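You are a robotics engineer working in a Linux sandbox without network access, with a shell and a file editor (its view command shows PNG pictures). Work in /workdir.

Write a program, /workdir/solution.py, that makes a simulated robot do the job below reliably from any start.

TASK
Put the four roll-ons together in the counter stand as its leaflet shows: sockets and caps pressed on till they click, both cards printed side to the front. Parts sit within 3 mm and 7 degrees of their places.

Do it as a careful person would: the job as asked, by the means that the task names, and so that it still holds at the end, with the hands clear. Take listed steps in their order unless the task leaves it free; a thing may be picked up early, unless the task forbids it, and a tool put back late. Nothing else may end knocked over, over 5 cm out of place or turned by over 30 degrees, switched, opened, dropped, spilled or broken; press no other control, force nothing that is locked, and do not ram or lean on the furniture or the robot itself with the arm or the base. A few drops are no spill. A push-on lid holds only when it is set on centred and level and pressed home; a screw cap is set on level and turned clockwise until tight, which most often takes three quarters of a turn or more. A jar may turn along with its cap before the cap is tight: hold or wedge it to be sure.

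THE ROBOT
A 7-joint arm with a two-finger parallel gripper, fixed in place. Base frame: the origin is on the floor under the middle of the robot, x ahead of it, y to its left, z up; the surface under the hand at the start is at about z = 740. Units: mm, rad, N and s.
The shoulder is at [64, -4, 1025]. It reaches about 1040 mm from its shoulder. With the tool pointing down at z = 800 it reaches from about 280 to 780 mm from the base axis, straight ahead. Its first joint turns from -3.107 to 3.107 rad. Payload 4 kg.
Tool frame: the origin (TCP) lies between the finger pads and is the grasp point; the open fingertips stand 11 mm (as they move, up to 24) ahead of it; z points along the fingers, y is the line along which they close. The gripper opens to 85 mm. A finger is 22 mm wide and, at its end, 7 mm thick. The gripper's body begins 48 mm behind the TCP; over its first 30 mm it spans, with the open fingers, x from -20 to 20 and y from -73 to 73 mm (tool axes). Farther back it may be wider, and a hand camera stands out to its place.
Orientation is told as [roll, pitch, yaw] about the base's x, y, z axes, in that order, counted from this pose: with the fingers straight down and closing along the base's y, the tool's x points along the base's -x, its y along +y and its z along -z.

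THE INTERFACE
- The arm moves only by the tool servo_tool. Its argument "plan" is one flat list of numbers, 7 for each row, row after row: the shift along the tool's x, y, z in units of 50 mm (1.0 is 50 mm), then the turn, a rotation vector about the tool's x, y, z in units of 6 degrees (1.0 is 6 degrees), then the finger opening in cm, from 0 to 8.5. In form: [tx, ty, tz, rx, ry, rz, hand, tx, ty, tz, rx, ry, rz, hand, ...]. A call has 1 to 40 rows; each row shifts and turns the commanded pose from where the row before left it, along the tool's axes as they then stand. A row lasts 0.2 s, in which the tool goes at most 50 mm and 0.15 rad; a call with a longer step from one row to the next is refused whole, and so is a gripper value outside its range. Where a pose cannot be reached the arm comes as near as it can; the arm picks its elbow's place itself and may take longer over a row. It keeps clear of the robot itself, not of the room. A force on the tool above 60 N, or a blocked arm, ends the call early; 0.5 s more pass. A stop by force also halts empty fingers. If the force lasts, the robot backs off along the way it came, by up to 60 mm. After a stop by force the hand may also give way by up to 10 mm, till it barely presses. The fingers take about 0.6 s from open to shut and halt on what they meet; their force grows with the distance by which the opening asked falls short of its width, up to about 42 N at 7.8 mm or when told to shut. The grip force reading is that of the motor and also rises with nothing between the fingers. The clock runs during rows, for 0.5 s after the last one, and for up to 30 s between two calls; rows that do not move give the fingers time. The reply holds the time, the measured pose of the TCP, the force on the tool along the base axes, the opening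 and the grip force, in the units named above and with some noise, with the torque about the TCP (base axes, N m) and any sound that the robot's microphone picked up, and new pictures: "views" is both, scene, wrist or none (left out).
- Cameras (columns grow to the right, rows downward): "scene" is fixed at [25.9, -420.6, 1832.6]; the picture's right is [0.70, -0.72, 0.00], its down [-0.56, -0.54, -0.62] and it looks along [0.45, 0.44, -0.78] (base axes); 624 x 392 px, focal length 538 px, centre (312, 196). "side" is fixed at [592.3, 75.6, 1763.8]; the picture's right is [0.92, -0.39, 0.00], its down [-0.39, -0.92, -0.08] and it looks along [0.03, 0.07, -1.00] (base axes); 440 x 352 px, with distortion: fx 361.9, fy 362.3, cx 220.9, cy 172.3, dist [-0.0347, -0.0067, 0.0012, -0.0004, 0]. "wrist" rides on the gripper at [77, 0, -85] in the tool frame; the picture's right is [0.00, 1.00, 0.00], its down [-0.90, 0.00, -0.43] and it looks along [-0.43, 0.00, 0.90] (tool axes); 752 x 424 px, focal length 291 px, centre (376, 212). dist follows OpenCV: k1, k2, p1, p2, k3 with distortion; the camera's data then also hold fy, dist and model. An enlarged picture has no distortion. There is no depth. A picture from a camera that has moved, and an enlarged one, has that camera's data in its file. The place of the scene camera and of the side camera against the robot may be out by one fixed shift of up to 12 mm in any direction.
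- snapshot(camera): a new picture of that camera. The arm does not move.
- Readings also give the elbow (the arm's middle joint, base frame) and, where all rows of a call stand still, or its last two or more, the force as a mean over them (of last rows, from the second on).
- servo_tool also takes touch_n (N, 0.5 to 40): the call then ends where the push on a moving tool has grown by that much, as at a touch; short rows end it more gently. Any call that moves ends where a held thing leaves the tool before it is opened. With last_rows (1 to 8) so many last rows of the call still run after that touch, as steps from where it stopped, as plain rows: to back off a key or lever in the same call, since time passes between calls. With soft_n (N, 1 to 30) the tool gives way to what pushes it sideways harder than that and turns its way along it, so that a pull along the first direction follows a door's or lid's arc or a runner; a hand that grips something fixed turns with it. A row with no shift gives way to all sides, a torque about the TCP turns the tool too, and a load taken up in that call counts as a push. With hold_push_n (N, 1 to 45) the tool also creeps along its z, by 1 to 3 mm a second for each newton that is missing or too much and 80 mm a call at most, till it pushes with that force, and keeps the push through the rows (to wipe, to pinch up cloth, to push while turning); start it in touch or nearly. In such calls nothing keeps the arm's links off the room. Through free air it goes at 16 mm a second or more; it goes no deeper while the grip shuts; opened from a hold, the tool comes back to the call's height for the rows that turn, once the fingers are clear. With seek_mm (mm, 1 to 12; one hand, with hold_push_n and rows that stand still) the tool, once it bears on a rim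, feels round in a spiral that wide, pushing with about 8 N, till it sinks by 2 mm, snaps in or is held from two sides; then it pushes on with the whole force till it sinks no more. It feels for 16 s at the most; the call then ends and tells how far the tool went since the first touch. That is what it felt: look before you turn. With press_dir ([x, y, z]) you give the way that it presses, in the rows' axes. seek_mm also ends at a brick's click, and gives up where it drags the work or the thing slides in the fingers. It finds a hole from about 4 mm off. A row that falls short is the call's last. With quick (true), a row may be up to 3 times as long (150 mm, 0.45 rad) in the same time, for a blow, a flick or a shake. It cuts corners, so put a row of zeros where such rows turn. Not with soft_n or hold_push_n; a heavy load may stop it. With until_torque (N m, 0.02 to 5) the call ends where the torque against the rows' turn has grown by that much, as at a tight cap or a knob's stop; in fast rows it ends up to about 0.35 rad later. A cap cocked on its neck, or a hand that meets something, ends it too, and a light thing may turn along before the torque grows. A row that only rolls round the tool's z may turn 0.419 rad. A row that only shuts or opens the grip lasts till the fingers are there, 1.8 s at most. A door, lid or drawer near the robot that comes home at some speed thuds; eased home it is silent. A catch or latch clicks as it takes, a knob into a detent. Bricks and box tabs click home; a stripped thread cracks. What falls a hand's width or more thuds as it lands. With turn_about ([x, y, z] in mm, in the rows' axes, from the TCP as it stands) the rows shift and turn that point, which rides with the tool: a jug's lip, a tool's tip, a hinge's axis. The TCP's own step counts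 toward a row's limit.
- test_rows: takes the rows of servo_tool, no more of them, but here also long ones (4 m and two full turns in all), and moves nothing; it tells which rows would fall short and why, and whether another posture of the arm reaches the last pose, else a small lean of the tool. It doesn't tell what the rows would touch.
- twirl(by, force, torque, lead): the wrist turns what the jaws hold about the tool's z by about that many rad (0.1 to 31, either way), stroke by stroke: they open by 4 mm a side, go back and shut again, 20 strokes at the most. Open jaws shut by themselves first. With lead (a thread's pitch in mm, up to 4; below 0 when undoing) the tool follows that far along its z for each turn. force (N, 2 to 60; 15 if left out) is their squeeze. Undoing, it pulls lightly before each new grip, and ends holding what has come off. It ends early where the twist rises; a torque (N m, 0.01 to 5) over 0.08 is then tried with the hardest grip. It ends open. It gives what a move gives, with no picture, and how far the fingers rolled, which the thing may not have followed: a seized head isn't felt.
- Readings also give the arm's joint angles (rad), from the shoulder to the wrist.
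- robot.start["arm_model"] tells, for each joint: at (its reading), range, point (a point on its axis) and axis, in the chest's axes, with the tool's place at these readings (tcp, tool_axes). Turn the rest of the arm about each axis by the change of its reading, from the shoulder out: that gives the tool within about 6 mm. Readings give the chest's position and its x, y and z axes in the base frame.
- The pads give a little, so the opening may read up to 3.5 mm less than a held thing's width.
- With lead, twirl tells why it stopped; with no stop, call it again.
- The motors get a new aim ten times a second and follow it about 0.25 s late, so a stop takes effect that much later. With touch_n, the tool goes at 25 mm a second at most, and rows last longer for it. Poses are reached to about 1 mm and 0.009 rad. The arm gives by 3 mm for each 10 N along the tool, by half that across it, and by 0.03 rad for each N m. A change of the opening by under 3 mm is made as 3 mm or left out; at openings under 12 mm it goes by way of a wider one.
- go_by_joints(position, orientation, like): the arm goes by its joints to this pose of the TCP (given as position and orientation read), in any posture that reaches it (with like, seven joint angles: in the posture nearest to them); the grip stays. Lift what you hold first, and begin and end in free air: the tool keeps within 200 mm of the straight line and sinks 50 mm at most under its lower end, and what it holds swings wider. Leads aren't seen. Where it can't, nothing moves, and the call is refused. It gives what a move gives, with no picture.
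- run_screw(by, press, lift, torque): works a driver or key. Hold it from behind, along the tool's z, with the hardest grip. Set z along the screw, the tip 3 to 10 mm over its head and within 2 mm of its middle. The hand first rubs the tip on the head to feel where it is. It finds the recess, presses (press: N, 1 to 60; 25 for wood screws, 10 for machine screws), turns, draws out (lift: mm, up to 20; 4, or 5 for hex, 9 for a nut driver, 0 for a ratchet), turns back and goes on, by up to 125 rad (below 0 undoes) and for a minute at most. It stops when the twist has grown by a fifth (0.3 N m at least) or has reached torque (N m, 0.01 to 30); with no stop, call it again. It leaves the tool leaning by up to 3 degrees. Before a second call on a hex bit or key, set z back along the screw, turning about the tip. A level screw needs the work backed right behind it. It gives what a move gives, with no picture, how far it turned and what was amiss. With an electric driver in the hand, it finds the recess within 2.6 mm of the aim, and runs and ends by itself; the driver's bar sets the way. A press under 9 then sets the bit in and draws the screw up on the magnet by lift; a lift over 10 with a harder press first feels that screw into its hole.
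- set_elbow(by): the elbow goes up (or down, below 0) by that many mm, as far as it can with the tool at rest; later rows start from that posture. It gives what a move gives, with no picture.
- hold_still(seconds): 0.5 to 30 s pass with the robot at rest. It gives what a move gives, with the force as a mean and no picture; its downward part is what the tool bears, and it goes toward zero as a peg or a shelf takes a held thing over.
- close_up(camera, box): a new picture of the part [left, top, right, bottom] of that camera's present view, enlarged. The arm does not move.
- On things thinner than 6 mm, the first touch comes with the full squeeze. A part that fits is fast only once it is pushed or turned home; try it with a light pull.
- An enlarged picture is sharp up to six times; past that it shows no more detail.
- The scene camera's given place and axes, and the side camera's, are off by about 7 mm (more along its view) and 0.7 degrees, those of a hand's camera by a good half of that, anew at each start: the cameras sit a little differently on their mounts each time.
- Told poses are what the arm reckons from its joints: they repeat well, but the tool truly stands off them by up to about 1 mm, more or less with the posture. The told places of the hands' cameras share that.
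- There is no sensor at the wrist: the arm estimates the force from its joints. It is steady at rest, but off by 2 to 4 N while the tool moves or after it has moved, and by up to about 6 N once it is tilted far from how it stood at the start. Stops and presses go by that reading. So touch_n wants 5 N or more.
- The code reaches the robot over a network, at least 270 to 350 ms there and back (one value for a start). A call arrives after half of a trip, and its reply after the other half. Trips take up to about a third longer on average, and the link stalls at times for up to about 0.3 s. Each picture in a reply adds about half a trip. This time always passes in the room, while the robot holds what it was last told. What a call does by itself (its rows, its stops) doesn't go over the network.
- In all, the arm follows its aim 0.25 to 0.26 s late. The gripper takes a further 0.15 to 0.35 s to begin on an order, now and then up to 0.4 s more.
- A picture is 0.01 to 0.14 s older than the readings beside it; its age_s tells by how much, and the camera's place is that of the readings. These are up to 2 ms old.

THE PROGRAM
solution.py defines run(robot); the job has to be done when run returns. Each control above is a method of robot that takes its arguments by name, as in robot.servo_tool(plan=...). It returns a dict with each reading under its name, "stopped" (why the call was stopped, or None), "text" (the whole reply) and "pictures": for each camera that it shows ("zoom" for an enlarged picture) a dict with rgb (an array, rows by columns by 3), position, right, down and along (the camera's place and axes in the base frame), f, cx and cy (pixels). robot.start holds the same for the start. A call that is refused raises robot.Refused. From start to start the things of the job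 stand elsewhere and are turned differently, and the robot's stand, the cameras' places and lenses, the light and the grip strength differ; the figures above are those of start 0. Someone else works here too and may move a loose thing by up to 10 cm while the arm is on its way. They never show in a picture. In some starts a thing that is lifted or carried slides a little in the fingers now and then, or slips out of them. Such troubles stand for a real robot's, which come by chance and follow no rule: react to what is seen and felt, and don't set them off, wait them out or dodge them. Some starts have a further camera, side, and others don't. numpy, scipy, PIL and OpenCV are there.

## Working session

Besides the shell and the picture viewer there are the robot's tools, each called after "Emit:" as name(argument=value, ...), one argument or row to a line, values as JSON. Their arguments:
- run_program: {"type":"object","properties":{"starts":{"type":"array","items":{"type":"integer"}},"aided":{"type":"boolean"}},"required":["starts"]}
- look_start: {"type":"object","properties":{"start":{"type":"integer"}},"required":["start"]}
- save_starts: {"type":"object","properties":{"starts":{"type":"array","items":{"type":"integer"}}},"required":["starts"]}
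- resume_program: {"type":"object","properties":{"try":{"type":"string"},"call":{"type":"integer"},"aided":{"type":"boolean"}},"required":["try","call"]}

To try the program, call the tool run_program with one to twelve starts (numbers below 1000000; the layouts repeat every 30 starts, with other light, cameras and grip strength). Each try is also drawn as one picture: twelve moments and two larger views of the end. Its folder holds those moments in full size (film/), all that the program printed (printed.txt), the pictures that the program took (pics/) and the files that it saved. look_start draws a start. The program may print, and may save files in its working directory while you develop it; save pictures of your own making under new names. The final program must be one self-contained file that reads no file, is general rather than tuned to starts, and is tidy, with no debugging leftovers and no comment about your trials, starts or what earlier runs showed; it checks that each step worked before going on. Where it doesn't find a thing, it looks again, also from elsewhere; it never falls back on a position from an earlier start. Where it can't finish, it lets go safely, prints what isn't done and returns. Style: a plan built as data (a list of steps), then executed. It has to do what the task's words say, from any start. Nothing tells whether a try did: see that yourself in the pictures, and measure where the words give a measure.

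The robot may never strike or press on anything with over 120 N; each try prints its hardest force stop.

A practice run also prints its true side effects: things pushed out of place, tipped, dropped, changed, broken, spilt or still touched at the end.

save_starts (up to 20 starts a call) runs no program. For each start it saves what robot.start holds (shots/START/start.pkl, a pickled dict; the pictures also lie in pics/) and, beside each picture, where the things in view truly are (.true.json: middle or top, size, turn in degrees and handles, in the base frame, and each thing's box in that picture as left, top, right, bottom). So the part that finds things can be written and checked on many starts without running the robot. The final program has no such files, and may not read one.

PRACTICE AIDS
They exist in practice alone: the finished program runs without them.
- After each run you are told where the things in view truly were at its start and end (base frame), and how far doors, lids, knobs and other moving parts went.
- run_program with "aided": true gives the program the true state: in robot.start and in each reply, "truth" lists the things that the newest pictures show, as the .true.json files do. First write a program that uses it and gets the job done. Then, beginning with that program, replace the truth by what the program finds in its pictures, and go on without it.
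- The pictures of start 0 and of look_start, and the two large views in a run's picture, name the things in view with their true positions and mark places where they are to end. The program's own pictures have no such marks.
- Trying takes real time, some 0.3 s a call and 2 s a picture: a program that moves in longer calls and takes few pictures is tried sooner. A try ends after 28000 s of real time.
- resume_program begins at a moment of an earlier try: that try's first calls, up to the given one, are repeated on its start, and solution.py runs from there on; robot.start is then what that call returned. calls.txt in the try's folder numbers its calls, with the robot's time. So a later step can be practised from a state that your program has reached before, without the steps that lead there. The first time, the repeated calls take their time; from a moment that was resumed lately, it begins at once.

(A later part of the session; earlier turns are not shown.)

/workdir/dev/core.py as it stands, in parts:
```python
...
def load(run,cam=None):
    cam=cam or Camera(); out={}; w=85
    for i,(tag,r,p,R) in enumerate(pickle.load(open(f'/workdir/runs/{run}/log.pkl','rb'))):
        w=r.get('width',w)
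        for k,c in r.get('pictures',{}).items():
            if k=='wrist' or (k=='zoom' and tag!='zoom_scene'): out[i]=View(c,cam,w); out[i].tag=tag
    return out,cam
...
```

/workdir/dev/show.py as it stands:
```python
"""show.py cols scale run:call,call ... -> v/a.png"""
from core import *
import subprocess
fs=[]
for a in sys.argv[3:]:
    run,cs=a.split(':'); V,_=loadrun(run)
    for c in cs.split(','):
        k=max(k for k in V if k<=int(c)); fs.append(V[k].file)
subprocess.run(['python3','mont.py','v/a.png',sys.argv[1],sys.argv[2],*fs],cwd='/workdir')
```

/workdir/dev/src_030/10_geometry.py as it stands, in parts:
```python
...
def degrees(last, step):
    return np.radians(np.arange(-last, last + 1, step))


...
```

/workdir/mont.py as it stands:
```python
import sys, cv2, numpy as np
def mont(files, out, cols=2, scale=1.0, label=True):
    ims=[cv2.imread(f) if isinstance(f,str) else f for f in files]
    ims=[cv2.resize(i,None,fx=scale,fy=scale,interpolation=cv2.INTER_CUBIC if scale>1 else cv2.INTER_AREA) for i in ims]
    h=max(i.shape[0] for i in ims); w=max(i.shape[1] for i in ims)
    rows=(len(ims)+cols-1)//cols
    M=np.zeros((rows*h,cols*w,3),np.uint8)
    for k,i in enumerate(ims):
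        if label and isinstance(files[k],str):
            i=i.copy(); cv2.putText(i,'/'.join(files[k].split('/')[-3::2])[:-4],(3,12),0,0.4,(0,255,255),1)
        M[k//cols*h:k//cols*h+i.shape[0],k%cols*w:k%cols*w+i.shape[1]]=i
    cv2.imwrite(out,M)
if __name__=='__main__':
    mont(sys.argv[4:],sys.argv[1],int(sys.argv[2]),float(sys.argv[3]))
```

Emit:
run_program(
  starts=[60,61,62,63,64,65,66,67],
)

```text
start 60: the program ran to its end; ended at 1130 s after 552 calls; force stops 0; side effects: none; picture: runs/032_start60/film.png
truly, at the start (base frame, mm): wooden counter stand middle [615.0, 120.0, 756.0], turned -90.0 degrees; green well plate middle [464.0, 150.0, 748.0], turned 65.0 degrees; green header card middle [678.0, 467.0, 810.0], turned 2.0 degrees; yellow ticket middle [544.0, 460.0, 768.0], turned 2.0 degrees; brown roll-on bottle middle [617.0, 369.0, 772.0], turned 122.0 degrees; white roller ball middle [510.0, -184.0, 752.0], turned 31.0 degrees; brown roll-on bottle middle [452.0, 400.0, 772.0], turned 119.0 degrees; white roller ball middle [771.0, -160.0, 752.0], turned -103.0 degrees; brown roll-on bottle middle [717.0, 382.0, 772.0], turned 1.0 degrees; white roller ball middle [712.0, 253.0, 752.0], turned -112.0 degrees; brown roll-on bottle middle [844.0, 378.0, 772.0], turned 86.0 degrees; white roller ball middle [724.0, 171.0, 752.0], turned -45.0 degrees; white ball socket middle [514.0, 373.0, 750.0], turned -82.0 degrees; orange cap middle [447.0, -140.0, 760.0], turned -120.0 degrees; white ball socket middle [534.0, 319.0, 750.0], turned 29.0 degrees; orange cap middle [569.0, -140.0, 760.0], turned -81.0 degrees
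truly, at the end (base frame, mm): wooden counter stand middle [615.0, 120.0, 756.0], turned -90.0 degrees; green well plate middle [616.0, 121.0, 764.0], turned 90.0 degrees; green header card middle [660.0, 121.0, 818.0], turned -90.0 degrees; yellow ticket middle [569.0, 120.0, 776.0], turned -90.0 degrees; brown roll-on bottle middle [616.0, 148.0, 788.0], turned 122.0 degrees; white roller ball middle [616.0, 93.0, 831.0], turned 22.0 degrees; brown roll-on bottle middle [616.0, 93.0, 788.0], turned 117.0 degrees; white roller ball middle [616.0, 38.0, 831.0], turned -102.0 degrees; brown roll-on bottle middle [617.0, 39.0, 788.0], turned -5.0 degrees; white roller ball middle [616.0, 148.0, 831.0], turned -139.0 degrees; brown roll-on bottle middle [616.0, 202.0, 788.0], turned 56.0 degrees; white roller ball middle [616.0, 203.0, 831.0], turned -39.0 degrees; white ball socket middle [616.0, 202.0, 822.0], turned -82.0 degrees; orange cap middle [616.0, 148.0, 828.0], turned -120.0 degrees; white ball socket middle [617.0, 39.0, 822.0], turned 29.0 degrees; orange cap middle [616.0, 93.0, 828.0], turned -82.0 degrees
bottle 1: the bottle is not where it was
ticket: the ticket did not come up (stopped in row 6: the held thing left the tool; the commanded pose is now the measured one)
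All steps are done.

start 61: the program ran to its end; ended at 946 s after 449 calls; force stops 0; side effects: none; picture: runs/032_start61/film.png
truly, at the start (base frame, mm): wooden counter stand middle [583.0, 68.0, 756.0], turned -92.0 degrees; green well plate middle [366.0, 21.0, 748.0], turned 35.0 degrees; green header card middle [596.0, 439.0, 810.0], turned -3.0 degrees; yellow ticket middle [462.0, 444.0, 768.0], turned -3.0 degrees; brown roll-on bottle middle [710.0, 81.0, 772.0], turned -133.0 degrees; white roller ball middle [355.0, -157.0, 752.0], turned -152.0 degrees; brown roll-on bottle middle [406.0, 351.0, 772.0], turned 71.0 degrees; white roller ball middle [684.0, -18.0, 752.0], turned 97.0 degrees; brown roll-on bottle middle [413.0, 271.0, 772.0], turned 2.0 degrees; white roller ball middle [705.0, -232.0, 752.0], turned -123.0 degrees; brown roll-on bottle middle [498.0, 362.0, 772.0], turned 135.0 degrees; white roller ball middle [707.0, 197.0, 752.0], turned 129.0 degrees; white ball socket middle [406.0, 190.0, 750.0], turned -67.0 degrees; orange cap middle [458.0, -207.0, 760.0], turned -100.0 degrees; white ball socket middle [474.0, 205.0, 750.0], turned 86.0 degrees; orange cap middle [565.0, -218.0, 760.0], turned -67.0 degrees
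truly, at the end (base frame, mm): wooden counter stand middle [583.0, 68.0, 756.0], turned -92.0 degrees; green well plate middle [584.0, 68.0, 764.0], turned 88.0 degrees; green header card middle [628.0, 67.0, 818.0], turned -92.0 degrees; yellow ticket middle [537.0, 70.0, 776.0], turned -92.0 degrees; brown roll-on bottle middle [587.0, 150.0, 788.0], turned -149.0 degrees; white roller ball middle [582.0, -13.0, 831.0], turned -154.0 degrees; brown roll-on bottle middle [585.0, 96.0, 788.0], turned 69.0 degrees; white roller ball middle [585.0, 96.0, 831.0], turned 97.0 degrees; brown roll-on bottle middle [581.0, -13.0, 788.0], turned 0.0 degrees; white roller ball middle [587.0, 150.0, 831.0], turned -125.0 degrees; brown roll-on bottle middle [583.0, 42.0, 788.0], turned 133.0 degrees; white roller ball middle [584.0, 42.0, 831.0], turned 140.0 degrees; white ball socket middle [587.0, 150.0, 822.0], turned -69.0 degrees; orange cap middle [583.0, 42.0, 828.0], turned -101.0 degrees; white ball socket middle [585.0, 96.0, 822.0], turned 85.0 degrees; orange cap middle [581.0, -13.0, 828.0], turned -69.0 degrees
All steps are done.

start 62: the program ran to its end; ended at 1141 s after 540 calls; force stops 0; side effects: none; picture: runs/032_start62/film.png
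truly, at the start (base frame, mm): wooden counter stand middle [610.0, 39.0, 756.0], turned -88.0 degrees; green well plate middle [374.0, -32.0, 748.0], turned -8.0 degrees; green header card middle [604.0, 379.0, 810.0], turned -1.0 degrees; yellow ticket middle [470.0, 379.0, 768.0], turned -1.0 degrees; brown roll-on bottle middle [529.0, 280.0, 772.0], turned 163.0 degrees; white roller ball middle [434.0, -272.0, 752.0], turned -19.0 degrees; brown roll-on bottle middle [441.0, 90.0, 772.0], turned 139.0 degrees; white roller ball middle [484.0, -115.0, 752.0], turned 169.0 degrees; brown roll-on bottle middle [719.0, 123.0, 772.0], turned -96.0 degrees; white roller ball middle [712.0, -13.0, 752.0], turned -136.0 degrees; brown roll-on bottle middle [786.0, 269.0, 772.0], turned -117.0 degrees; white roller ball middle [796.0, -288.0, 752.0], turned -164.0 degrees; white ball socket middle [507.0, 220.0, 750.0], turned -97.0 degrees; orange cap middle [494.0, -250.0, 760.0], turned -99.0 degrees; white ball socket middle [590.0, 233.0, 750.0], turned -95.0 degrees; orange cap middle [571.0, -292.0, 760.0], turned -77.0 degrees
truly, at the end (base frame, mm): wooden counter stand middle [610.0, 39.0, 756.0], turned -88.0 degrees; green well plate middle [611.0, 38.0, 764.0], turned -88.0 degrees; green header card middle [655.0, 41.0, 818.0], turned -88.0 degrees; yellow ticket middle [564.0, 38.0, 776.0], turned -88.0 degrees; brown roll-on bottle middle [609.0, 65.0, 788.0], turned 165.0 degrees; white roller ball middle [613.0, 11.0, 831.0], turned -24.0 degrees; brown roll-on bottle middle [612.0, 11.0, 788.0], turned 140.0 degrees; white roller ball middle [610.0, 65.0, 831.0], turned -169.0 degrees; brown roll-on bottle middle [614.0, -43.0, 788.0], turned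 -79.0 degrees; white roller ball middle [613.0, -43.0, 831.0], turned -136.0 degrees; brown roll-on bottle middle [609.0, 120.0, 788.0], turned -160.0 degrees; white roller ball middle [608.0, 120.0, 831.0], turned 176.0 degrees; white ball socket middle [614.0, -43.0, 822.0], turned -97.0 degrees; orange cap middle [612.0, 11.0, 828.0], turned -97.0 degrees; white ball socket middle [612.0, 11.0, 822.0], turned -94.0 degrees; orange cap middle [609.0, 120.0, 828.0], turned -74.0 degrees
socket 1: the socket is not in the fingers
All steps are done.

start 63: the program ran to its end; ended at 888 s after 437 calls; force stops 0; side effects: none; picture: runs/032_start63/film.png
truly, at the start (base frame, mm): wooden counter stand middle [602.0, -13.0, 756.0], turned -93.0 degrees; green well plate middle [370.0, -50.0, 748.0], turned -31.0 degrees; green header card middle [653.0, 301.0, 810.0], turned 1.0 degrees; yellow ticket middle [519.0, 296.0, 768.0], turned 1.0 degrees; brown roll-on bottle middle [407.0, 144.0, 772.0], turned -98.0 degrees; white roller ball middle [487.0, -395.0, 752.0], turned -164.0 degrees; brown roll-on bottle middle [715.0, -52.0, 772.0], turned -28.0 degrees; white roller ball middle [421.0, -335.0, 752.0], turned -88.0 degrees; brown roll-on bottle middle [708.0, 223.0, 772.0], turned 15.0 degrees; white roller ball middle [757.0, -338.0, 752.0], turned 120.0 degrees; brown roll-on bottle middle [702.0, 83.0, 772.0], turned -164.0 degrees; white roller ball middle [367.0, -203.0, 752.0], turned 115.0 degrees; white ball socket middle [575.0, 233.0, 750.0], turned -55.0 degrees; orange cap middle [477.0, -278.0, 760.0], turned -77.0 degrees; white ball socket middle [448.0, 84.0, 750.0], turned 4.0 degrees; orange cap middle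 [549.0, -309.0, 760.0], turned -102.0 degrees
truly, at the end (base frame, mm): wooden counter stand middle [602.0, -13.0, 756.0], turned -92.0 degrees; green well plate middle [603.0, -13.0, 764.0], turned -92.0 degrees; green header card middle [648.0, -14.0, 818.0], turned -93.0 degrees; yellow ticket middle [557.0, -10.0, 776.0], turned -92.0 degrees; brown roll-on bottle middle [602.0, -40.0, 788.0], turned -100.0 degrees; white roller ball middle [601.0, -94.0, 831.0], turned -166.0 degrees; brown roll-on bottle middle [606.0, 68.0, 788.0], turned -61.0 degrees; white roller ball middle [604.0, 15.0, 831.0], turned -90.0 degrees; brown roll-on bottle middle [600.0, -94.0, 788.0], turned 13.0 degrees; white roller ball middle [606.0, 68.0, 831.0], turned 120.0 degrees; brown roll-on bottle middle [604.0, 15.0, 788.0], turned 164.0 degrees; white roller ball middle [602.0, -40.0, 831.0], turned 114.0 degrees; white ball socket middle [606.0, 68.0, 822.0], turned -55.0 degrees; orange cap middle [602.0, -40.0, 828.0], turned -80.0 degrees; white ball socket middle [602.0, -40.0, 822.0], turned 1.0 degrees; orange cap middle [604.0, 15.0, 828.0], turned -106.0 degrees
All steps are done.

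start 64: the program ran to its end; ended at 974 s after 467 calls; force stops 0; side effects: none; picture: runs/032_start64/film.png
truly, at the start (base frame, mm): wooden counter stand middle [615.0, 70.0, 756.0], turned -90.0 degrees; green well plate middle [377.0, 129.0, 748.0], turned 166.0 degrees; green header card middle [738.0, 454.0, 810.0], turned -1.0 degrees; yellow ticket middle [604.0, 454.0, 768.0], turned -1.0 degrees; brown roll-on bottle middle [716.0, 191.0, 772.0], turned -85.0 degrees; white roller ball middle [498.0, -23.0, 752.0], turned 107.0 degrees; brown roll-on bottle middle [413.0, 361.0, 772.0], turned 42.0 degrees; white roller ball middle [730.0, -103.0, 759.0], turned -58.0 degrees; brown roll-on bottle middle [722.0, -20.0, 772.0], turned -76.0 degrees; white roller ball middle [469.0, -322.0, 752.0], turned -80.0 degrees; brown roll-on bottle middle [502.0, 340.0, 772.0], turned 8.0 degrees; white roller ball middle [424.0, 29.0, 752.0], turned -107.0 degrees; white ball socket middle [566.0, 318.0, 750.0], turned -117.0 degrees; orange cap middle [421.0, -140.0, 760.0], turned -17.0 degrees; white ball socket middle [500.0, 285.0, 750.0], turned -74.0 degrees; orange cap middle [509.0, -179.0, 760.0], turned -100.0 degrees
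truly, at the end (base frame, mm): wooden counter stand middle [615.0, 70.0, 756.0], turned -90.0 degrees; green well plate middle [616.0, 70.0, 764.0], turned 90.0 degrees; green header card middle [660.0, 71.0, 818.0], turned -90.0 degrees; yellow ticket middle [570.0, 69.0, 776.0], turned -90.0 degrees; brown roll-on bottle middle [616.0, -10.0, 788.0], turned -70.0 degrees; white roller ball middle [616.0, 97.0, 831.0], turned 104.0 degrees; brown roll-on bottle middle [616.0, 43.0, 788.0], turned 43.0 degrees; white roller ball middle [615.0, 150.0, 831.0], turned -16.0 degrees; brown roll-on bottle middle [615.0, 150.0, 788.0], turned -106.0 degrees; white roller ball middle [616.0, -10.0, 831.0], turned -78.0 degrees; brown roll-on bottle middle [616.0, 97.0, 788.0], turned 8.0 degrees; white roller ball middle [616.0, 43.0, 831.0], turned -135.0 degrees; white ball socket middle [616.0, 43.0, 822.0], turned -116.0 degrees; orange cap middle [616.0, 43.0, 828.0], turned -17.0 degrees; white ball socket middle [616.0, 97.0, 822.0], turned -74.0 degrees; orange cap middle [616.0, 97.0, 828.0], turned -100.0 degrees
All steps are done.

start 65: the program ran to its end; ended at 1371 s after 616 calls; force stops 0; side effects: none; picture: runs/032_start65/film.png
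truly, at the start (base frame, mm): wooden counter stand middle [615.0, -30.0, 756.0], turned -90.0 degrees; green well plate middle [367.0, 8.0, 748.0], turned 58.0 degrees; green header card middle [694.0, 273.0, 810.0], turned -10.0 degrees; yellow ticket middle [562.0, 294.0, 768.0], turned -10.0 degrees; brown roll-on bottle middle [454.0, 268.0, 772.0], turned -5.0 degrees; white roller ball middle [719.0, -178.0, 752.0], turned -121.0 degrees; brown roll-on bottle middle [499.0, 11.0, 772.0], turned -156.0 degrees; white roller ball middle [705.0, -131.0, 752.0], turned -62.0 degrees; brown roll-on bottle middle [730.0, 106.0, 772.0], turned -108.0 degrees; white roller ball middle [710.0, -313.0, 752.0], turned 83.0 degrees; brown roll-on bottle middle [734.0, -73.0, 772.0], turned 168.0 degrees; white roller ball middle [521.0, -151.0, 752.0], turned -51.0 degrees; white ball socket middle [518.0, 110.0, 750.0], turned -109.0 degrees; orange cap middle [476.0, -295.0, 760.0], turned -107.0 degrees; white ball socket middle [514.0, 171.0, 750.0], turned -92.0 degrees; orange cap middle [547.0, -315.0, 760.0], turned -93.0 degrees
truly, at the end (base frame, mm): wooden counter stand middle [615.0, -30.0, 756.0], turned -90.0 degrees; green well plate middle [616.0, -30.0, 764.0], turned 90.0 degrees; green header card middle [660.0, -29.0, 818.0], turned -90.0 degrees; yellow ticket middle [570.0, -30.0, 776.0], turned -90.0 degrees; brown roll-on bottle middle [616.0, 51.0, 788.0], turned -142.0 degrees; white roller ball middle [616.0, -3.0, 831.0], turned -133.0 degrees; brown roll-on bottle middle [616.0, -57.0, 788.0], turned -156.0 degrees; white roller ball middle [616.0, -111.0, 831.0], turned -24.0 degrees; brown roll-on bottle middle [616.0, -3.0,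 788.0], turned -140.0 degrees; white roller ball middle [616.0, 51.0, 831.0], turned 54.0 degrees; brown roll-on bottle middle [616.0, -111.0, 788.0], turned -147.0 degrees; white roller ball middle [616.0, -58.0, 831.0], turned -33.0 degrees; white ball socket middle [616.0, -111.0, 822.0], turned -81.0 degrees; orange cap middle [616.0, -57.0, 828.0], turned -107.0 degrees; white ball socket middle [616.0, 51.0, 822.0], turned -140.0 degrees; orange cap middle [616.0, -3.0, 828.0], turned -93.0 degrees
plate: the hand did not get where it was sent (stopped in row 10: the held thing left the tool; the commanded pose is now the measured one)
bottle 2: the hand did not get where it was sent (stopped in row 9: the held thing left the tool; the commanded pose is now the measured one)
socket 1: no such part can be reached
All steps are done.

start 66: the program ran to its end; ended at 1077 s after 516 calls; force stops 0; side effects: none; picture: runs/032_start66/film.png
truly, at the start (base frame, mm): wooden counter stand middle [654.0, 170.0, 756.0], turned -80.0 degrees; green well plate middle [512.0, 203.0, 748.0], turned -88.0 degrees; green header card middle [654.0, 549.0, 810.0], turned -2.0 degrees; yellow ticket middle [520.0, 552.0, 768.0], turned -2.0 degrees; brown roll-on bottle middle [407.0, 369.0, 772.0], turned -153.0 degrees; white roller ball middle [392.0, -45.0, 752.0], turned 161.0 degrees; brown roll-on bottle middle [552.0, 434.0, 772.0], turned 162.0 degrees; white roller ball middle [724.0, -83.0, 752.0], turned 61.0 degrees; brown roll-on bottle middle [417.0, 296.0, 772.0], turned 54.0 degrees; white roller ball middle [401.0, 30.0, 752.0], turned -35.0 degrees; brown roll-on bottle middle [652.0, 466.0, 772.0], turned -180.0 degrees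; white roller ball middle [357.0, -97.0, 752.0], turned -49.0 degrees; white ball socket middle [478.0, 378.0, 750.0], turned -102.0 degrees; orange cap middle [502.0, -83.0, 760.0], turned -106.0 degrees; white ball socket middle [576.0, 367.0, 750.0], turned -102.0 degrees; orange cap middle [585.0, -113.0, 760.0], turned -73.0 degrees
truly, at the end (base frame, mm): wooden counter stand middle [654.0, 170.0, 756.0], turned -80.0 degrees; green well plate middle [655.0, 169.0, 764.0], turned -80.0 degrees; green header card middle [698.0, 179.0, 818.0], turned -80.0 degrees; yellow ticket middle [609.0, 162.0, 776.0], turned -80.0 degrees; brown roll-on bottle middle [650.0, 195.0, 788.0], turned -158.0 degrees; white roller ball middle [660.0, 144.0, 831.0], turned 152.0 degrees; brown roll-on bottle middle [660.0, 143.0, 788.0], turned 157.0 degrees; white roller ball middle [640.0, 249.0, 831.0], turned 55.0 degrees; brown roll-on bottle middle [669.0, 90.0, 788.0], turned 49.0 degrees; white roller ball middle [650.0, 196.0, 831.0], turned -50.0 degrees; brown roll-on bottle middle [640.0, 250.0, 788.0], turned 131.0 degrees; white roller ball middle [669.0, 90.0, 831.0], turned -55.0 degrees; white ball socket middle [650.0, 195.0, 822.0], turned -106.0 degrees; orange cap middle [669.0, 90.0, 828.0], turned -112.0 degrees; white ball socket middle [660.0, 143.0, 822.0], turned -106.0 degrees; orange cap middle [660.0, 143.0, 828.0], turned -78.0 degrees
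plate: the hand did not get where it was sent (stopped in row 9: the held thing left the tool; the commanded pose is now the measured one)
All steps are done.

start 67: the program ran to its end; ended at 1504 s after 737 calls; force stops 0; side effects: none; picture: runs/032_start67/film.png
truly, at the start (base frame, mm): wooden counter stand middle [600.0, 45.0, 756.0], turned -92.0 degrees; green well plate middle [495.0, 70.0, 748.0], turned -90.0 degrees; green header card middle [743.0, 432.0, 810.0], turned -7.0 degrees; yellow ticket middle [609.0, 446.0, 768.0], turned -7.0 degrees; brown roll-on bottle middle [366.0, 242.0, 772.0], turned 108.0 degrees; white roller ball middle [365.0, 45.0, 752.0], turned -56.0 degrees; brown roll-on bottle middle [362.0, 112.0, 772.0], turned -86.0 degrees; white roller ball middle [705.0, 28.0, 752.0], turned -111.0 degrees; brown roll-on bottle middle [934.0, 275.0, 772.0], turned 76.0 degrees; white roller ball middle [583.0, -209.0, 752.0], turned 75.0 degrees; brown roll-on bottle middle [703.0, 102.0, 772.0], turned 67.0 degrees; white roller ball middle [815.0, -296.0, 752.0], turned 174.0 degrees; white ball socket middle [471.0, 234.0, 750.0], turned -114.0 degrees; orange cap middle [416.0, -102.0, 760.0], turned -108.0 degrees; white ball socket middle [590.0, 263.0, 750.0], turned -76.0 degrees; orange cap middle [503.0, -226.0, 760.0], turned -77.0 degrees
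truly, at the end (base frame, mm): wooden counter stand middle [600.0, 45.0, 756.0], turned -92.0 degrees; green well plate middle [600.0, 45.0, 764.0], turned -92.0 degrees; green header card middle [646.0, 44.0, 818.0], turned -92.0 degrees; yellow ticket middle [555.0, 46.0, 776.0], turned -92.0 degrees; brown roll-on bottle middle [600.0, 17.0, 788.0], turned 106.0 degrees; white roller ball middle [600.0, 17.0, 831.0], turned -54.0 degrees; brown roll-on bottle middle [602.0, 72.0, 788.0], turned -89.0 degrees; white roller ball middle [598.0, -36.0, 831.0], turned -113.0 degrees; brown roll-on bottle middle [602.0, 126.0, 788.0], turned 45.0 degrees; white roller ball middle [602.0, 72.0, 831.0], turned 70.0 degrees; brown roll-on bottle middle [599.0, -36.0, 788.0], turned 95.0 degrees; white roller ball middle [602.0, 126.0, 831.0], turned 174.0 degrees; white ball socket middle [600.0, 17.0, 822.0], turned -114.0 degrees; orange cap middle [602.0, 72.0, 828.0], turned -109.0 degrees; white ball socket middle [599.0, -36.0, 822.0], turned -78.0 degrees; orange cap middle [600.0, 17.0, 828.0], turned -79.0 degrees
bottle 3: the bottle does not go in
header card: the header card leans in its slot
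All steps are done.
```

```bash
cd /workdir; python3 dev/digest.py 032 | tr -d "'" | sed 's/; the commanded pose is now the measured one//g'
```

```text
032_start60 real 1069 cpu 155 press {26: 4, 20: 4} gaps {headercard: [0.3], ticket#1: [0.6]} tops {headercard: [0.4, -0.2], ticket#1: [0.3, 0.6]}
    91:bottle1 found 0.01; 99:bottle1 found 0.01; 101:bottle1 TROUBLE the bottle is not where it was; 484:ticket {stopped: stopped in row 6: the held thing left the tool}; 484:ticket TROUBLE the ticket did not come up (stopped in row 6: the held thing left the tool)
032_start61 real 923 cpu 99 press {26: 4, 20: 3} gaps {headercard: [-1.5], ticket: [-0.4]} tops {headercard: [0.6, 0.3], ticket: [0.7, 0.9]}
    145:socket2 {stopped: stopped in row 2: the held thing left the tool}; 167:socket3 {stopped: stopped in row 2: the held thing left the tool}
032_start62 real 1089 cpu 129 press {26: 4, 20: 4} gaps {headercard: [0.2], ticket: [2.5]} tops {headercard: [6.4, -2.7, 7.1, -3.7, 6.5, -0.7, -0.7], ticket: [0.4, 1.1]}
    175:socket1 TROUBLE the socket is not in the fingers
032_start63 real 883 cpu 90 press {26: 4, 20: 2} gaps {headercard: [0.2], ticket: [0.1]} tops {headercard: [0.8, 0.7], ticket: [0.4, 0.5]}
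    
032_start64 real 980 cpu 99 press {26: 4, 20: 4} gaps {headercard: [-3.7], ticket: [0.2]} tops {headercard: [0.3, 0.1], ticket: [-4.5, 0.7, 0.7]}
    
032_start65 real 1322 cpu 231 press {26: 4, 20: 3} gaps {headercard: [4.1], ticket: [0.9]} tops {headercard: [-0.5, -0.5], ticket: [0.5, 0.4]}
    48:plate {stopped: stopped in row 10: the held thing left the tool}; 48:plate TROUBLE the hand did not get where it was sent (stopped in row 10: the held thing left the tool); 110:bottle2 {stopped: stopped in row 9: the held thing left the tool}; 110:bottle2 TROUBLE the hand did not get where it was sent (stopped in row 9: the held thing left the tool); 300:socket1 TROUBLE no such part can be reached; 390:socket4 {stopped: stopped in row 3: the held thing left the tool}
032_start66 real 1041 cpu 134 press {26: 4, 20: 3} gaps {headercard: [18.7, 18.0, -2.3], ticket: [0.6]} tops {headercard: [0.3, -0.2], ticket: [0.5, 0.6]}
    47:plate {stopped: stopped in row 9: the held thing left the tool}; 47:plate TROUBLE the hand did not get where it was sent (stopped in row 9: the held thing left the tool); 84:plate#1 seated 0.02
032_start67 real 1436 cpu 175 press {26: 4, 20: 4} gaps {bottle3: [19.2, 19.2, 19.1, 19.2, 19.1, 19.3, 19.2, 19.0, 19.1, 19.1], headercard: [4.9], ticket: [-0.3]} tops {headercard: [-4.1, 3.0, -4.0, 2.9, -9.3, 2.5, -7.6, 4.3, -4.6], headercard#1: [4.0, -4.8, 4.6, -4.2, 4.9, -4.6, -6.3, 3.0, -7.2, 0.0, 0.1], ticket: [0.9, 1.1]}
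    125:bottle3 TROUBLE the bottle does not go in; 284:socket1 {stopped: stopped in row 2: the held thing left the tool}; 343:ball3 light 1.01; 576:headercard TROUBLE the header card leans in its slot
```

```bash
cd /workdir; awk '$1>=78 && $1<=180' runs/032_start67/notes.txt | cut -c1-170 | grep -v "grip 0" | head -60;  echo; awk '$1>=470 && $1<=530' runs/032_start67/notes.txt | cut -c1-170
```

```text
  79 found 0.88 344 [0.4 0.3 0. ]
  83 travel 0.0 5 [600.9  71.6 839.4] [-241.6    4.4   -8.8]
  85 stand 0.98 165 [-0.2  0.2]
  88 gap 19.2 [-0.1 -0.3]
  92 gap 19.2 [ 0.  -0.1]
  96 gap 19.1 [ 1.4 -0.1]
 100 gap 19.2 [-0.2  0.2]
 104 gap 19.1 [-0.4  1.4]
 108 gap 19.3 [-0.3 -0.5]
 112 gap 19.2 [0.4 0. ]
 116 gap 19.0 [-0.4 -0.3]
 120 gap 19.1 [-0.4  0.8]
 124 gap 19.1 [-0.4 -0.4]
 125 TROUBLE the bottle does not go in
 125 ==== bottle 3 1
 127 travel 0.0 5 [361.2 112.6 817.4] [-240.     4.7   -8.6]
 132 travel 0.0 3 [ 550.   40. 1060.] [-180.    20.6   -0. ]
 161 follow 0.92 2979 [ 0.1 -0.3]
 161 stock 16 [488.7 992.7 769. ] [('ba', 365, 45), ('ba', 583, -210), ('ba', 705, 28), ('ba', 815, -296), ('bo', 703, 102), ('bo', 935, 275), ('ca', 416, -102), ('ca', 5
 161    stray bottle 0.87 [360.  112.  772.3]
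 161    stray bottle 0.43 [228.  124.  772.3]
 161    stray bottle 0.37 [228.   40.  772.3]
 161    stray bottle 0.36 [232.  -40.  772.3]
 161    stray bottle 0.36 [232.  168.  772.3]
 162 travel 0.0 5 [423.7 -24.3 919.2] [-159.5   -0.7   -0.3]
 164 travel 0.0 5 [318.8 256.7 919.2] [-159.5   -0.7   -0.3]
 166 travel 0.0 5 [ 367.2  114.7 1023.5] [-159.5   -3.6   -1.3]
 168        0.93 615 3.1 [360.1 110.1 771.9] [0.0, -0.0, 1.0]
 168        0.93 615 3.1 [360.1 110.1 771.9] [0.0, -0.0, 1.0]
 168        0.93 615 3.1 [360.1 110.1 771.9] [0.0, -0.0, 1.0]
 168 choose 3.9 [360.  110.1 740.3] [-240.     5.    -8.7] 37 0
 169 travel 0.0 3 [359.8 110.4 840.9] [-240.     5.    -8.7]
 172 found 0.85 350 [-0.   0.2  0. ]
 176 travel 0.0 5 [600.7  72.2 839. ] [-241.6    4.7   -8.6]
 178 stand 1.0 166 [0.1 0. ]

 470 travel 0.0 5 [621.3 355.  929.3] [-147.7   25.7   16.3]
 473 travel 0.0 5 [707.  409.2 935. ] [-147.7   17.4   11. ]
 475 card 0.78 380 [ 0.3 -0.3 -0.4] [742.2 429.8 747.9] [  0.2   3.2 172.7]
 475 print -0.45 1.0 0.194
 475 print -0.33 0.95 0.21
 476 choose 5.8 [742.2 429.8 747.9] [-188.6   16.2    7.7] 3 12
 477 travel 0.0 5 [737.2 402.2 908.8] [-188.6   16.2    7.7]
 480 found 0.94 270 [ 0.  -0.7 -0. ]
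 490 grip 0.95 80 [-1.  -0.2 -1. ] [-0.   3.4 -0. ]
 490 travel 0.9 5 [645.5  43.2 917. ] [-271.6   -0.2  -11.6]
 493 stand 0.95 177 [0.5 0.2]
 494 grip 0.7 80 [-1.7 -0.3 -1.1] [-0.   2.6  0. ]
 499 gap 4.9 [-2.2  0.1]
 505 slotted 0.9 103 [-1.4 -0.3 -1.1] [ 1.8  0.  -0. ] top -4.1
 506 travel 0.0 5 [641.6  49.2 924.9] [-271.7   -0.4  -15. ]
 513 slotted 0.77 119 [-1.3 -0.5 -1.1] [-1.6 -0.  -0. ] top 3.0
 514 travel 0.0 5 [648.7  49.  924.9] [-271.7   -0.4  -15. ]
 521 slotted 0.89 108 [-1.4  0.  -1.1] [ 1.8  0.  -0. ] top -4.0
 522 travel 0.0 5 [641.8  49.2 924.9] [-271.7   -0.4  -15. ]
 529 slotted 0.83 127 [-1.3  0.2 -1. ] [-1.2  0.   0. ] top 2.9
 530 travel 0.0 5 [648.6  49.  924.9] [-271.7   -0.4  -15. ]
```

```bash
cd /workdir/dev; python3 show.py 3 0.55 032_start67:79,82,85,86,90,122,505,513,521; python3 - <<'E'
import pickle,numpy as np
np.set_printoptions(suppress=True,precision=1,linewidth=200)
L=pickle.load(open('/workdir/runs/032_start67/calls.pkl','rb'))
for i in list(range(79,93))+list(range(176,184)):
    n,kw,r=L[i]; print(i+1,n,len(kw.get('plan',[]))//7,kw.get('touch_n'),r.get('position'),r.get('width'),r.get('ft_force'),r.get('moment'),(r.get('stopped') or '')[:60])
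E
awk '$1>=70 && $1<=92' ../runs/032_start67/notes.txt; awk '$1>=176 && $1<=186' ../runs/032_start67/notes.txt
```

```text
80 servo_tool 14 8 [361.2, 112.7, 787.3] 52.8 [0.5, -0.5, 0.4] [0.03, 0.22, 0.3] 
81 servo_tool 1 None [361.2, 112.6, 787.4] 36.4 [0.2, -0.6, 0.2] [0.05, 0.19, 0.3] 
82 servo_tool 8 None [361.3, 111.5, 841.1] 36.4 [-0.3, -0.1, -1.0] [0.0, 0.01, 0.0] 
83 close_up 0 None None None None None 
84 servo_tool 18 None [601.0, 71.1, 839.2] 36.4 [-0.6, -1.0, 0.3] [0.08, -0.01, -0.15] 
85 snapshot 0 None None None None None 
86 close_up 0 None None None None None 
87 servo_tool 4 None [600.7, 71.6, 823.9] 36.4 [0.6, 0.4, 1.2] [0.08, -0.08, 0.05] 
88 servo_tool 11 6 [600.9, 71.5, 822.6] 36.4 [-1.5, -0.3, 1.7] [0.09, -0.25, 0.08] stopped in row 4: the force on the tool changed by as much a
89 servo_tool 3 None [600.9, 71.7, 824.3] 36.4 [-1.6, -0.9, -1.0] [0.01, -0.17, 0.04] 
90 close_up 0 None None None None None 
91 servo_tool 3 None [600.9, 71.7, 824.3] 36.4 [-1.5, -0.9, -1.0] [0.01, -0.17, 0.04] 
92 servo_tool 11 6 [601.1, 71.7, 822.6] 36.4 [-1.5, -0.8, 1.2] [0.05, -0.08, 0.03] stopped in row 3: the force on the tool changed by as much a
93 servo_tool 3 None [601.3, 71.7, 824.5] 36.4 [-0.9, -0.6, -0.2] [0.09, -0.04, -0.03] 
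177 servo_tool 18 None [601.2, 72.3, 839.3] 36.4 [-0.6, 0.0, -0.4] [-0.06, -0.07, 0.17] 
178 snapshot 0 None None None None None 
179 close_up 0 None None None None None 
180 servo_tool 4 None [600.7, 72.1, 824.3] 36.4 [-1.3, -0.4, 0.3] [-0.01, -0.15, 0.13] 
181 servo_tool 11 6 [600.9, 72.9, 802.8] 36.4 [-0.4, -0.4, 1.2] [0.04, -0.16, 0.21] stopped in row 11: the force on the tool changed by as much 
182 servo_tool 1 None [600.9, 72.9, 802.8] 47.6 [-0.1, -0.4, 1.3] [0.04, -0.12, 0.2] 
183 servo_tool 8 None [600.8, 72.9, 856.5] 47.6 [-2.0, -0.1, -0.4] [-0.17, -0.31, 0.09] 
184 close_up 0 None None None None None 
  71 gap -0.2 [0.4 0.1]
  74 seated 0.89 205 [-0.   0.1  0.1] [ 0.  0. -0.]
  74 ==== bottle 3 0
  74 choose 3.9 [361.3 111.9 740.3] [-240.     5.    -8.7] 37 0
  75 travel 0.0 5 [361.2 112.2 840.9] [-240.     5.    -8.7]
  79 found 0.88 344 [0.4 0.3 0. ]
  83 grip 0.42 177 [4.8 0.4 5.4] [-0.5 -1.7 -0.1]
  83 travel 0.0 5 [600.9  71.6 839.4] [-241.6    4.4   -8.8]
  85 stand 0.98 165 [-0.2  0.2]
  86 grip 0.3 174 [ 5.6 -0.8  4.4] [-0.5 -2.  -0.1]
  88 gap 19.2 [-0.1 -0.3]
  90 grip 0.34 180 [ 7.9 -0.6  0.1] [ 0.2 -2.3  0.1]
  92 gap 19.2 [ 0.  -0.1]
 176 grip 0.84 195 [0.2 0.3 0.3] [0.1 0.2 0. ]
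 176 travel 0.0 5 [600.7  72.2 839. ] [-241.6    4.7   -8.6]
 178 stand 1.0 166 [0.1 0. ]
 179 grip 0.84 195 [0.2 0.3 0.3] [0.  0.2 0. ]
 181 gap -0.2 [0.3 0.7]
 184 seated 0.7 173 [0.  1.  0.1] [ 0.  0. -0.]
 184 ==== bottle 1 0
 184 choose 4.1 [703.1 102.4 740.3] [-330.     8.7    5. ] 37 0
 185 travel 0.5 5 [702.9 102.2 840.9] [-330.     8.7    5. ]
```

View /workdir/v/a.png

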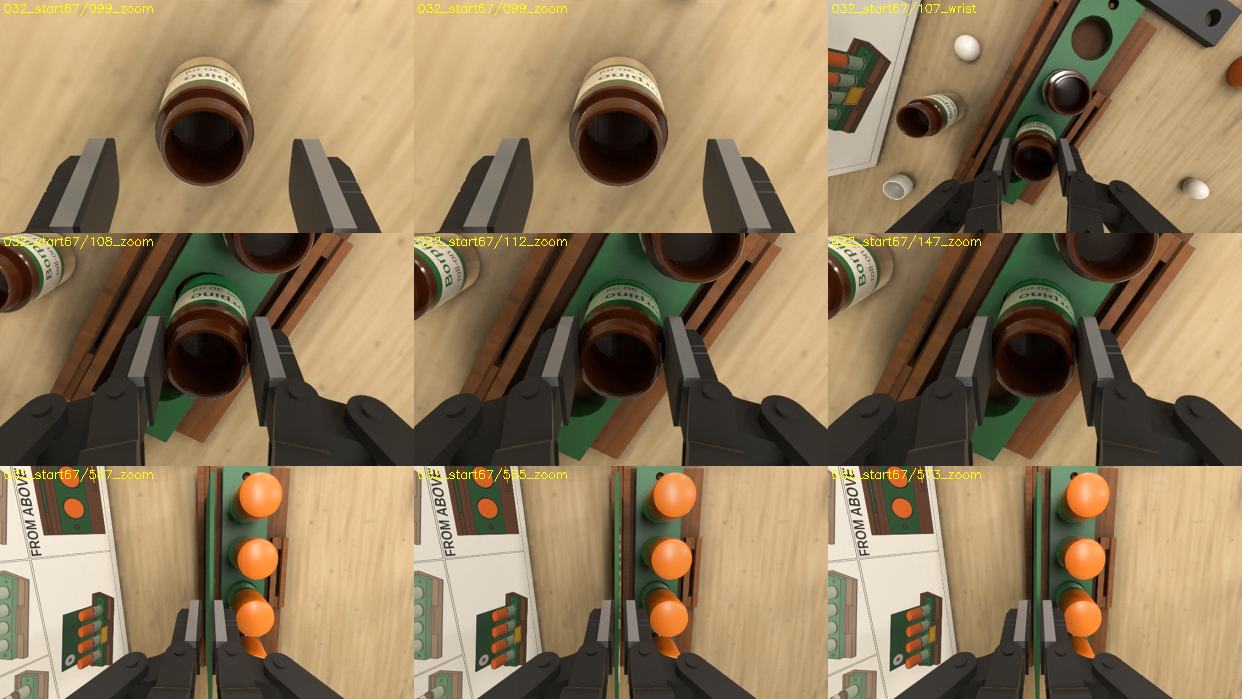

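```bash
cd /workdir/dev; python3 - <<'E'
import pickle,numpy as np
np.set_printoptions(suppress=True,precision=1,linewidth=200)
def dump(run,a,b):
    L=pickle.load(open(f'/workdir/runs/{run}/calls.pkl','rb'))
    for i in range(a-1,b):
        n,kw,r=L[i]
        if n=='servo_tool': print(i+1,len(kw.get('plan',[]))//7,kw['plan'][6],kw.get('touch_n'),r.get('position'),np.degrees(r['orientation']),r.get('width'),r.get('ft_force'),(r.get('stopped') or '')[:30])
        else: print(i+1,n)
dump('032_start67',495,545)
E
grep -A22 "==== header" ../runs/032_start62/notes.txt | cut -c1-140 | tail -17
```

```text
495 3 0.0 None [646.1, 46.9, 911.0] [-0.4 17.4 88.2] 2.8 [0.6, -0.4, 0.4] 
496 8 0.0 6 [645.6, 46.4, 894.1] [-0.4 17.4 88.3] 2.8 [0.2, 0.9, 1.0] 
497 6 0.0 15 [646.0, 55.1, 894.6] [ 0.1 18.4 88.3] 2.8 [-0.7, -4.4, -0.1] 
498 7 0.0 15 [645.3, 44.1, 886.5] [ 0.  13.  88.3] 2.8 [-0.6, -1.8, 0.1] 
499 6 0.0 6 [646.5, 44.7, 886.0] [ 0.2 12.7 88.4] 2.8 [-1.5, -1.2, 0.1] stopped in row 4: the force on
500 1 0.6 None [645.5, 44.8, 885.5] [-0.1 12.1 88.4] 6.0 [0.0, 0.5, 0.4] 
501 21 0.6 None [644.4, 49.4, 900.7] [ 0.  14.2 88.4] 6.0 [-0.6, -0.2, -1.5] 
502 8 0.6 None [643.7, 49.7, 908.2] [-0.3 14.6 88.3] 6.0 [-1.3, 0.3, -2.0] 
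503 3 0.6 None [645.8, 48.7, 907.8] [-0.3 14.6 88.3] 6.0 [-1.6, 0.2, -1.1] 
504 6 0.6 None [645.9, 49.3, 924.6] [ 0.1 15.  88.4] 6.0 [1.0, -0.9, -0.6] 
505 close_up
506 1 1.6 None [645.9, 49.2, 924.7] [ 0.1 15.  88.4] 16.0 [1.2, -1.0, -0.7] 
507 7 1.6 None [642.4, 49.0, 924.6] [ 0.1 15.  88.4] 16.0 [1.0, -0.7, -1.2] 
508 8 1.6 6 [641.5, 49.6, 901.0] [ 0.1 15.  88.4] 16.0 [-0.2, 0.2, 1.7] 
509 1 0.6 None [641.5, 49.7, 900.3] [ 0.1 15.  88.4] 6.0 [-0.9, -0.2, 2.0] 
510 11 0.6 None [647.4, 48.9, 900.9] [ 0.1 15.  88.4] 6.0 [-0.5, -1.3, 0.0] 
511 8 0.6 None [647.7, 48.9, 907.3] [ 0.1 15.  88.4] 6.0 [-0.6, -0.2, -1.4] 
512 6 0.6 None [647.6, 49.3, 924.6] [ 0.1 15.  88.4] 6.0 [-0.3, -0.2, -1.3] 
513 close_up
514 1 1.6 None [647.6, 49.3, 924.7] [ 0.1 15.  88.4] 16.0 [-0.2, -0.2, -1.4] 
515 7 1.6 None [648.8, 48.9, 924.3] [ 0.1 15.  88.4] 16.0 [-0.1, -0.2, -1.1] 
516 8 1.6 6 [649.0, 48.9, 900.8] [ 0.1 15.  88.4] 16.0 [-1.4, -0.5, 1.3] 
517 1 0.6 None [649.0, 48.9, 901.1] [-0.3 14.6 88.3] 6.0 [-0.7, 0.0, 1.2] 
518 10 0.6 None [644.7, 48.5, 900.4] [-0.3 14.6 88.3] 6.0 [0.0, 1.0, 0.2] 
519 8 0.6 None [644.5, 49.9, 908.2] [-0.3 14.6 88.3] 6.0 [-0.2, 0.5, -0.9] 
520 6 0.6 None [644.3, 49.3, 924.8] [-0.1 14.9 88.4] 6.0 [-1.0, 0.0, 0.4] 
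521 close_up
522 1 1.6 None [644.3, 49.3, 924.8] [-0.1 14.9 88.4] 16.0 [-0.9, 0.2, 0.3] 
523 7 1.6 None [642.2, 49.2, 925.7] [-0.1 14.9 88.4] 16.0 [-0.2, 0.3, 0.3] 
524 9 1.6 6 [642.0, 49.3, 901.2] [ 0.  14.9 88.5] 16.0 [-0.4, -0.9, 1.3] 
525 1 0.6 None [642.1, 49.3, 901.4] [-0.1 14.9 88.5] 6.0 [-0.4, -1.0, 1.1] 
526 11 0.6 None [647.1, 48.8, 901.2] [-0.1 14.9 88.4] 6.0 [-0.6, 0.1, -0.1] 
527 7 0.6 None [647.5, 48.9, 908.1] [-0.1 14.9 88.4] 6.0 [-0.4, 0.2, -0.2] 
528 6 0.6 None [647.5, 49.2, 925.5] [-0.1 14.9 88.4] 6.0 [0.4, -0.1, -1.7] 
529 close_up
530 1 1.6 None [647.5, 49.2, 925.5] [-0.1 14.9 88.4] 16.0 [0.4, 0.1, -1.6] 
531 7 1.6 None [648.3, 49.7, 925.6] [-0.1 14.9 88.4] 16.0 [0.4, 0.1, -0.9] 
532 9 1.6 6 [648.2, 49.0, 901.3] [-0.1 14.9 88.4] 16.0 [0.2, 0.7, 0.4] 
533 1 0.6 None [648.3, 48.9, 901.4] [-0.1 14.9 88.4] 6.0 [0.4, 0.7, 0.4] 
534 10 0.6 None [644.3, 48.5, 901.3] [-0.1 14.9 88.4] 6.0 [0.4, 0.2, 0.7] 
535 7 0.6 None [644.3, 48.9, 908.5] [-0.1 14.9 88.4] 6.0 [-0.4, -0.1, 0.1] 
536 6 0.6 None [644.7, 49.7, 924.6] [-0.1 14.9 88.4] 6.0 [-0.4, -0.2, -0.3] 
537 close_up
538 1 1.6 None [644.5, 49.7, 924.9] [-0.1 14.9 88.4] 16.0 [-0.6, -0.8, -0.5] 
539 7 1.6 None [636.0, 49.5, 925.4] [-0.1 14.9 88.4] 16.0 [0.8, -0.2, -0.5] 
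540 9 1.6 6 [636.6, 49.3, 900.8] [ 0.  14.9 88.4] 16.0 [-0.6, -0.6, 1.3] 
541 1 0.6 None [636.7, 49.4, 901.1] [-0.1 14.9 88.4] 6.0 [-0.5, -0.4, 1.3] 
542 17 0.6 None [647.2, 49.3, 901.0] [-0.1 14.9 88.4] 6.0 [-1.8, 0.6, 1.1] 
543 7 0.6 None [647.4, 49.4, 908.3] [-0.1 14.9 88.4] 6.0 [-0.4, -0.1, -1.5] 
544 6 0.6 None [646.5, 49.4, 925.2] [-0.1 14.9 88.4] 6.0 [-1.1, -0.5, -1.3] 
545 close_up
 426 print 0.32 0.93 0.228
 427 choose 1.6 [603.5 375.5 746.8] [-0.9  0.   3.4] 3 6
 428 travel 0.9 5 [578.3 366.2 907.8] [-0.9  0.   3.4]
 432 found 0.97 276 [0.4 0.8 0. ]
 439 grip 1.0 125 [0.4 0.2 0.1] [-0.2  0.1 -0. ]
 439 travel 0.9 5 [654.6  64.9 914.7] [-87.8  -0.1  -0.2]
 441 stand 0.83 161 [-0.6 -0. ]
 442 grip 1.0 126 [ 0.1  0.2 -0.1] [-0.3  0.2 -0.1]
 448 gap 0.2 [-0.7  0.1]
 454 slotted 1.0 77 [-0.2 -0.7 -0. ] [-3.3 -0.  -0.1] top 6.4
 455 travel 0.0 5 [661.8  41.1 925.2] [-87.8   0.2  -0.1]
 462 slotted 0.98 109 [-0.3 -0.1 -0.6] [ 1.2  0.  -0. ] top -2.7
 463 travel 0.0 5 [652.6  40.7 925.2] [-87.8   0.2  -0.1]
 470 slotted 0.97 93 [-0.3 -0.8  0. ] [-3.6 -0.  -0.2] top 7.1
 471 travel 0.0 5 [662.5  41.1 925.2] [-87.8   0.2  -0.1]
 478 slotted 0.98 112 [-0.4 -0.  -0.8] [ 1.7  0.  -0.1] top -3.7
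 479 travel 0.0 5 [651.7  40.7 925.2] [-87.8   0.2  -0.1]
```

```bash
cd /workdir/dev; cat e11.py; cat prep.py; ls ../runs/032_start67/*.pk ../runs/032_start62/*.pk; sed -n '574,580p' ../runs/032_start67/calls.txt | cut -c1-150; grep -n "class Card" -A32 src/20_shapes.py
```

```text
def _load(job,f):
    d,loose,built,cam,aim=pickle.load(open(f,'rb')); b=job.bench; vars(b).update(d); sh={s.name:s for s in [*HANDLING,STAND]}
    b.loose=[Thing(sh[n],p) for n,p in loose]; b.built={k:Thing(sh[n],p) for k,(n,p) in built.items()}; vars(job.arm.camera).update(cam)
def _run(robot):
    job=Job(robot); _load(job,'/workdir/runs/028_start21/state_288_trouble.pk'); b=job.bench; plan=make_plan(); step=plan[-1]; arm=job.arm
    b.loose=[]; b.built['header card']=Thing(HEADER,job.seat_of(plan[-2])); seat=job.seat_of(step)
    job.grip=min(mounting_grips(TICKET),key=lambda g:g.cost+100*length(turn_of(inverse(job.entry(step,0,0)@g.pose)@arm.pose)))
    card=b.built['ticket']=Thing(TICKET,seat); F=partial(job.fence,step); rng=np.random.default_rng(1)
    def top():
        views=[arm.view(card.middle,card.size+10)]
        f=max((fit(TICKET,seat@frame(turn=a/40*X),views,(1.5,0.5,1.5,0.1,0,0.01),(3,1.5,0.8,0.6),b.blockers(card)) for a in (0,5,-5)),key=merit)
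        off=inverse(seat)@f.pose; return round(apply(off,40*Z)[1],1),round(off[1,3],1)
    def where(op): return round((inverse(seat)@arm.pose@frame(fingertip(op)*Z))[1,3],1)
    def rise(y,z=-4):
        arm.move(F(y,3,6),step=1,rest=0); arm.move(F(y,20,6),step=10,rest=4)
    arm.open_to(6); arm.move(F(-4,-4,6),step=1); rise(-4); t=top()[0]
    for k in range(100):
        v='ABC'[k%3]
        if abs(t)<2.5:
            y=rng.choice([-5,5]); arm.open_to(16); arm.move(F(t,8,16),F(t,-4,16),step=4,touch_n=6); arm.move(F(2*y,-4,16),step=2); arm.move(F(2*y,20,16),step=8); t=top()[0]
        s=-np.sign(t); y=0.54+s*rng.uniform(-0.5,3.5)
        arm.open_to(16); arm.move(F(t,20,16)); arm.move(F(t,8,16),F(t,-4,16),step=4,touch_n=6)
        if v=='A': arm.open_to(0); arm.open_to(6); arm.move(F(y,-4,6),step=1,rest=5)
        if v=='B': arm.open_to(6); arm.move(F(y,-4,6),step=1,rest=5)
        if v=='C': arm.move(F(t,-2.5,0),step=1,rest=0); arm.open_to(0); arm.move(F(y,-2.5,0),step=1,rest=2); arm.open_to(6); arm.send([],4)
        w,wd=where(6),arm.width; held=top(); rise(y); w2=where(6); t0,(t,f)=t,top()
        note('TRIAL',v,t0,round(y,1),w,w2,wd,*held,t,f)
"""replays prepare() of a debug run; caches the bench"""
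from core import *
import glob as _g
import time
def prep(run,fresh=False):
    f=f'/tmp/prep_{run}.pk'
    V,cam=loadrun(run)
    L=pickle.load(open(f'/workdir/runs/{run}/calls.pkl','rb'))
    ks=sorted(V); n=next(i for i,k in enumerate(ks) if V[k].f>320)-1
    views=[V[k] for k in ks[:n]]; close=[V[k] for k in ks[n:n+6]]
    cam.table_colour=table_colour(views[0].rgb)
    if os.path.exists(f) and not fresh:
        cam.mount,level,edges,extents,clutter,loose,stand=pickle.load(open(f,'rb'))
        b=Bench(); b.foreign=cv2.resize(clutter,GRID.shape[1::-1])>31; b.level,b.edges,b.extents,b.clutter=level,edges,extents,clutter
        sh={s.name:s for s in HANDLING}
        b.loose=[Thing(sh[n],p) for n,p in loose]; b.built['stand']=Thing(STAND,stand)
        return b,V,cam,L
    b=Bench()
    for v in views: b.carve(v)
    place=candidates(STAND,views,b.level)[0][1]
    found=calibrate(cam,place,close[::2]+close[1::2]+views)
    b.built['stand']=Thing(STAND,found.pose); b.level=found.pose[2,3]
    b.take_stock(list(HANDLING),views+close[::2])
    pickle.dump((cam.mount,b.level,b.edges,b.extents,b.clutter,[(t.shape.name,t.pose) for t in b.loose],found.pose),open(f,'wb'))
    return b,V,cam,L
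def job_of(b):
    j=Job.__new__(Job); j.bench=b; j.held=None; j.astray={}; return j

def state(run,n):
    d,loose,built,cam,aim=pickle.load(open(_g.glob(f'/workdir/runs/{run}/state_{n}_*.pk')[0],'rb'))
    b=Bench(); vars(b).update(d); sh={s.name:s for s in [*HANDLING,STAND]}
    b.loose=[Thing(sh[n],p) for n,p in loose]; b.built={k:Thing(sh[n],p) for k,(n,p) in built.items()}
    c=Camera(); vars(c).update(cam); V,_=loadrun(run,c)
    return b,V,aim
../runs/032_start62/state_175_trouble.pk
../runs/032_start67/state_125_trouble.pk
../runs/032_start67/state_576_trouble.pk
574 1168.1 s servo_tool
575 1170.3 s servo_tool
576 1172.4 s servo_tool
577 1174.6 s servo_tool
578 1179.8 s servo_tool
579 1181.5 s servo_tool
580 1183.3 s servo_tool
113:class Card(Shape):
114-    """Upright, x along its foot and the print facing -y."""
115-    count, flat = 1, True
116-
117-    def __init__(self, name, paint, hue, half, height):
118-        self.name, self.paint, self.hue, self.half, self.height = name, paint, hue, half, height
119-        self.level, self.outline = 19 + height / 2, (half, 3)
120-        self.solids = (Box((-half, half), (-1.4, 1.4), (0, height)),)
121-
122-    def edges(self, eye):
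123-        """The outline; the short edges across the card count more, as they alone place it when seen edge on."""
124-        edges = self.solids[0].edges(eye, self.hue, True, self.half / 30)
125-        return np.repeat(edges, np.where(edges[:, 4] != 0, 3, edges[:, 9:].any(1)), axis=0)
126-
127-
128-class Racked(Shape):
129-    """A card whose foot is hidden in the card rack."""
130-    screens = (Box((-300, 300), (-10, 10), (-8, 23)),)
131-
132-    def __init__(self, card):
133-        self.edges = card.edges
134-
135-
136-class Pads(Shape):
137-    """The pads of the open fingers, in the tool's frame."""
138-    lines = (((11, 49.3, -23), (11, 49.3, 4), Y, PLAIN), ((11, 44.2, -23), (11, 44.2, 4), Y, -BRIGHT),
139-             ((-11, 42.7, -23), (-11, 42.7, 2), -Y, -BRIGHT), ((-4, 42.7, 11), (4, 42.7, 11), -Y, -BRIGHT),
140-             ((9, 45, 10.35), (9, 49, 10.35), Z, PLAIN), ((11, 45, -26.5), (11, 49, -26.5), Z, -BRIGHT))
141-
142-    def edges(self, eye):
143-        return np.vstack([segment(a * flip, b * flip, across * flip, hue, 0.8)
144-                          for flip in np.array([(1, 1, 1), (1, -1, 1)]) for a, b, across, hue in self.lines])
145-
```

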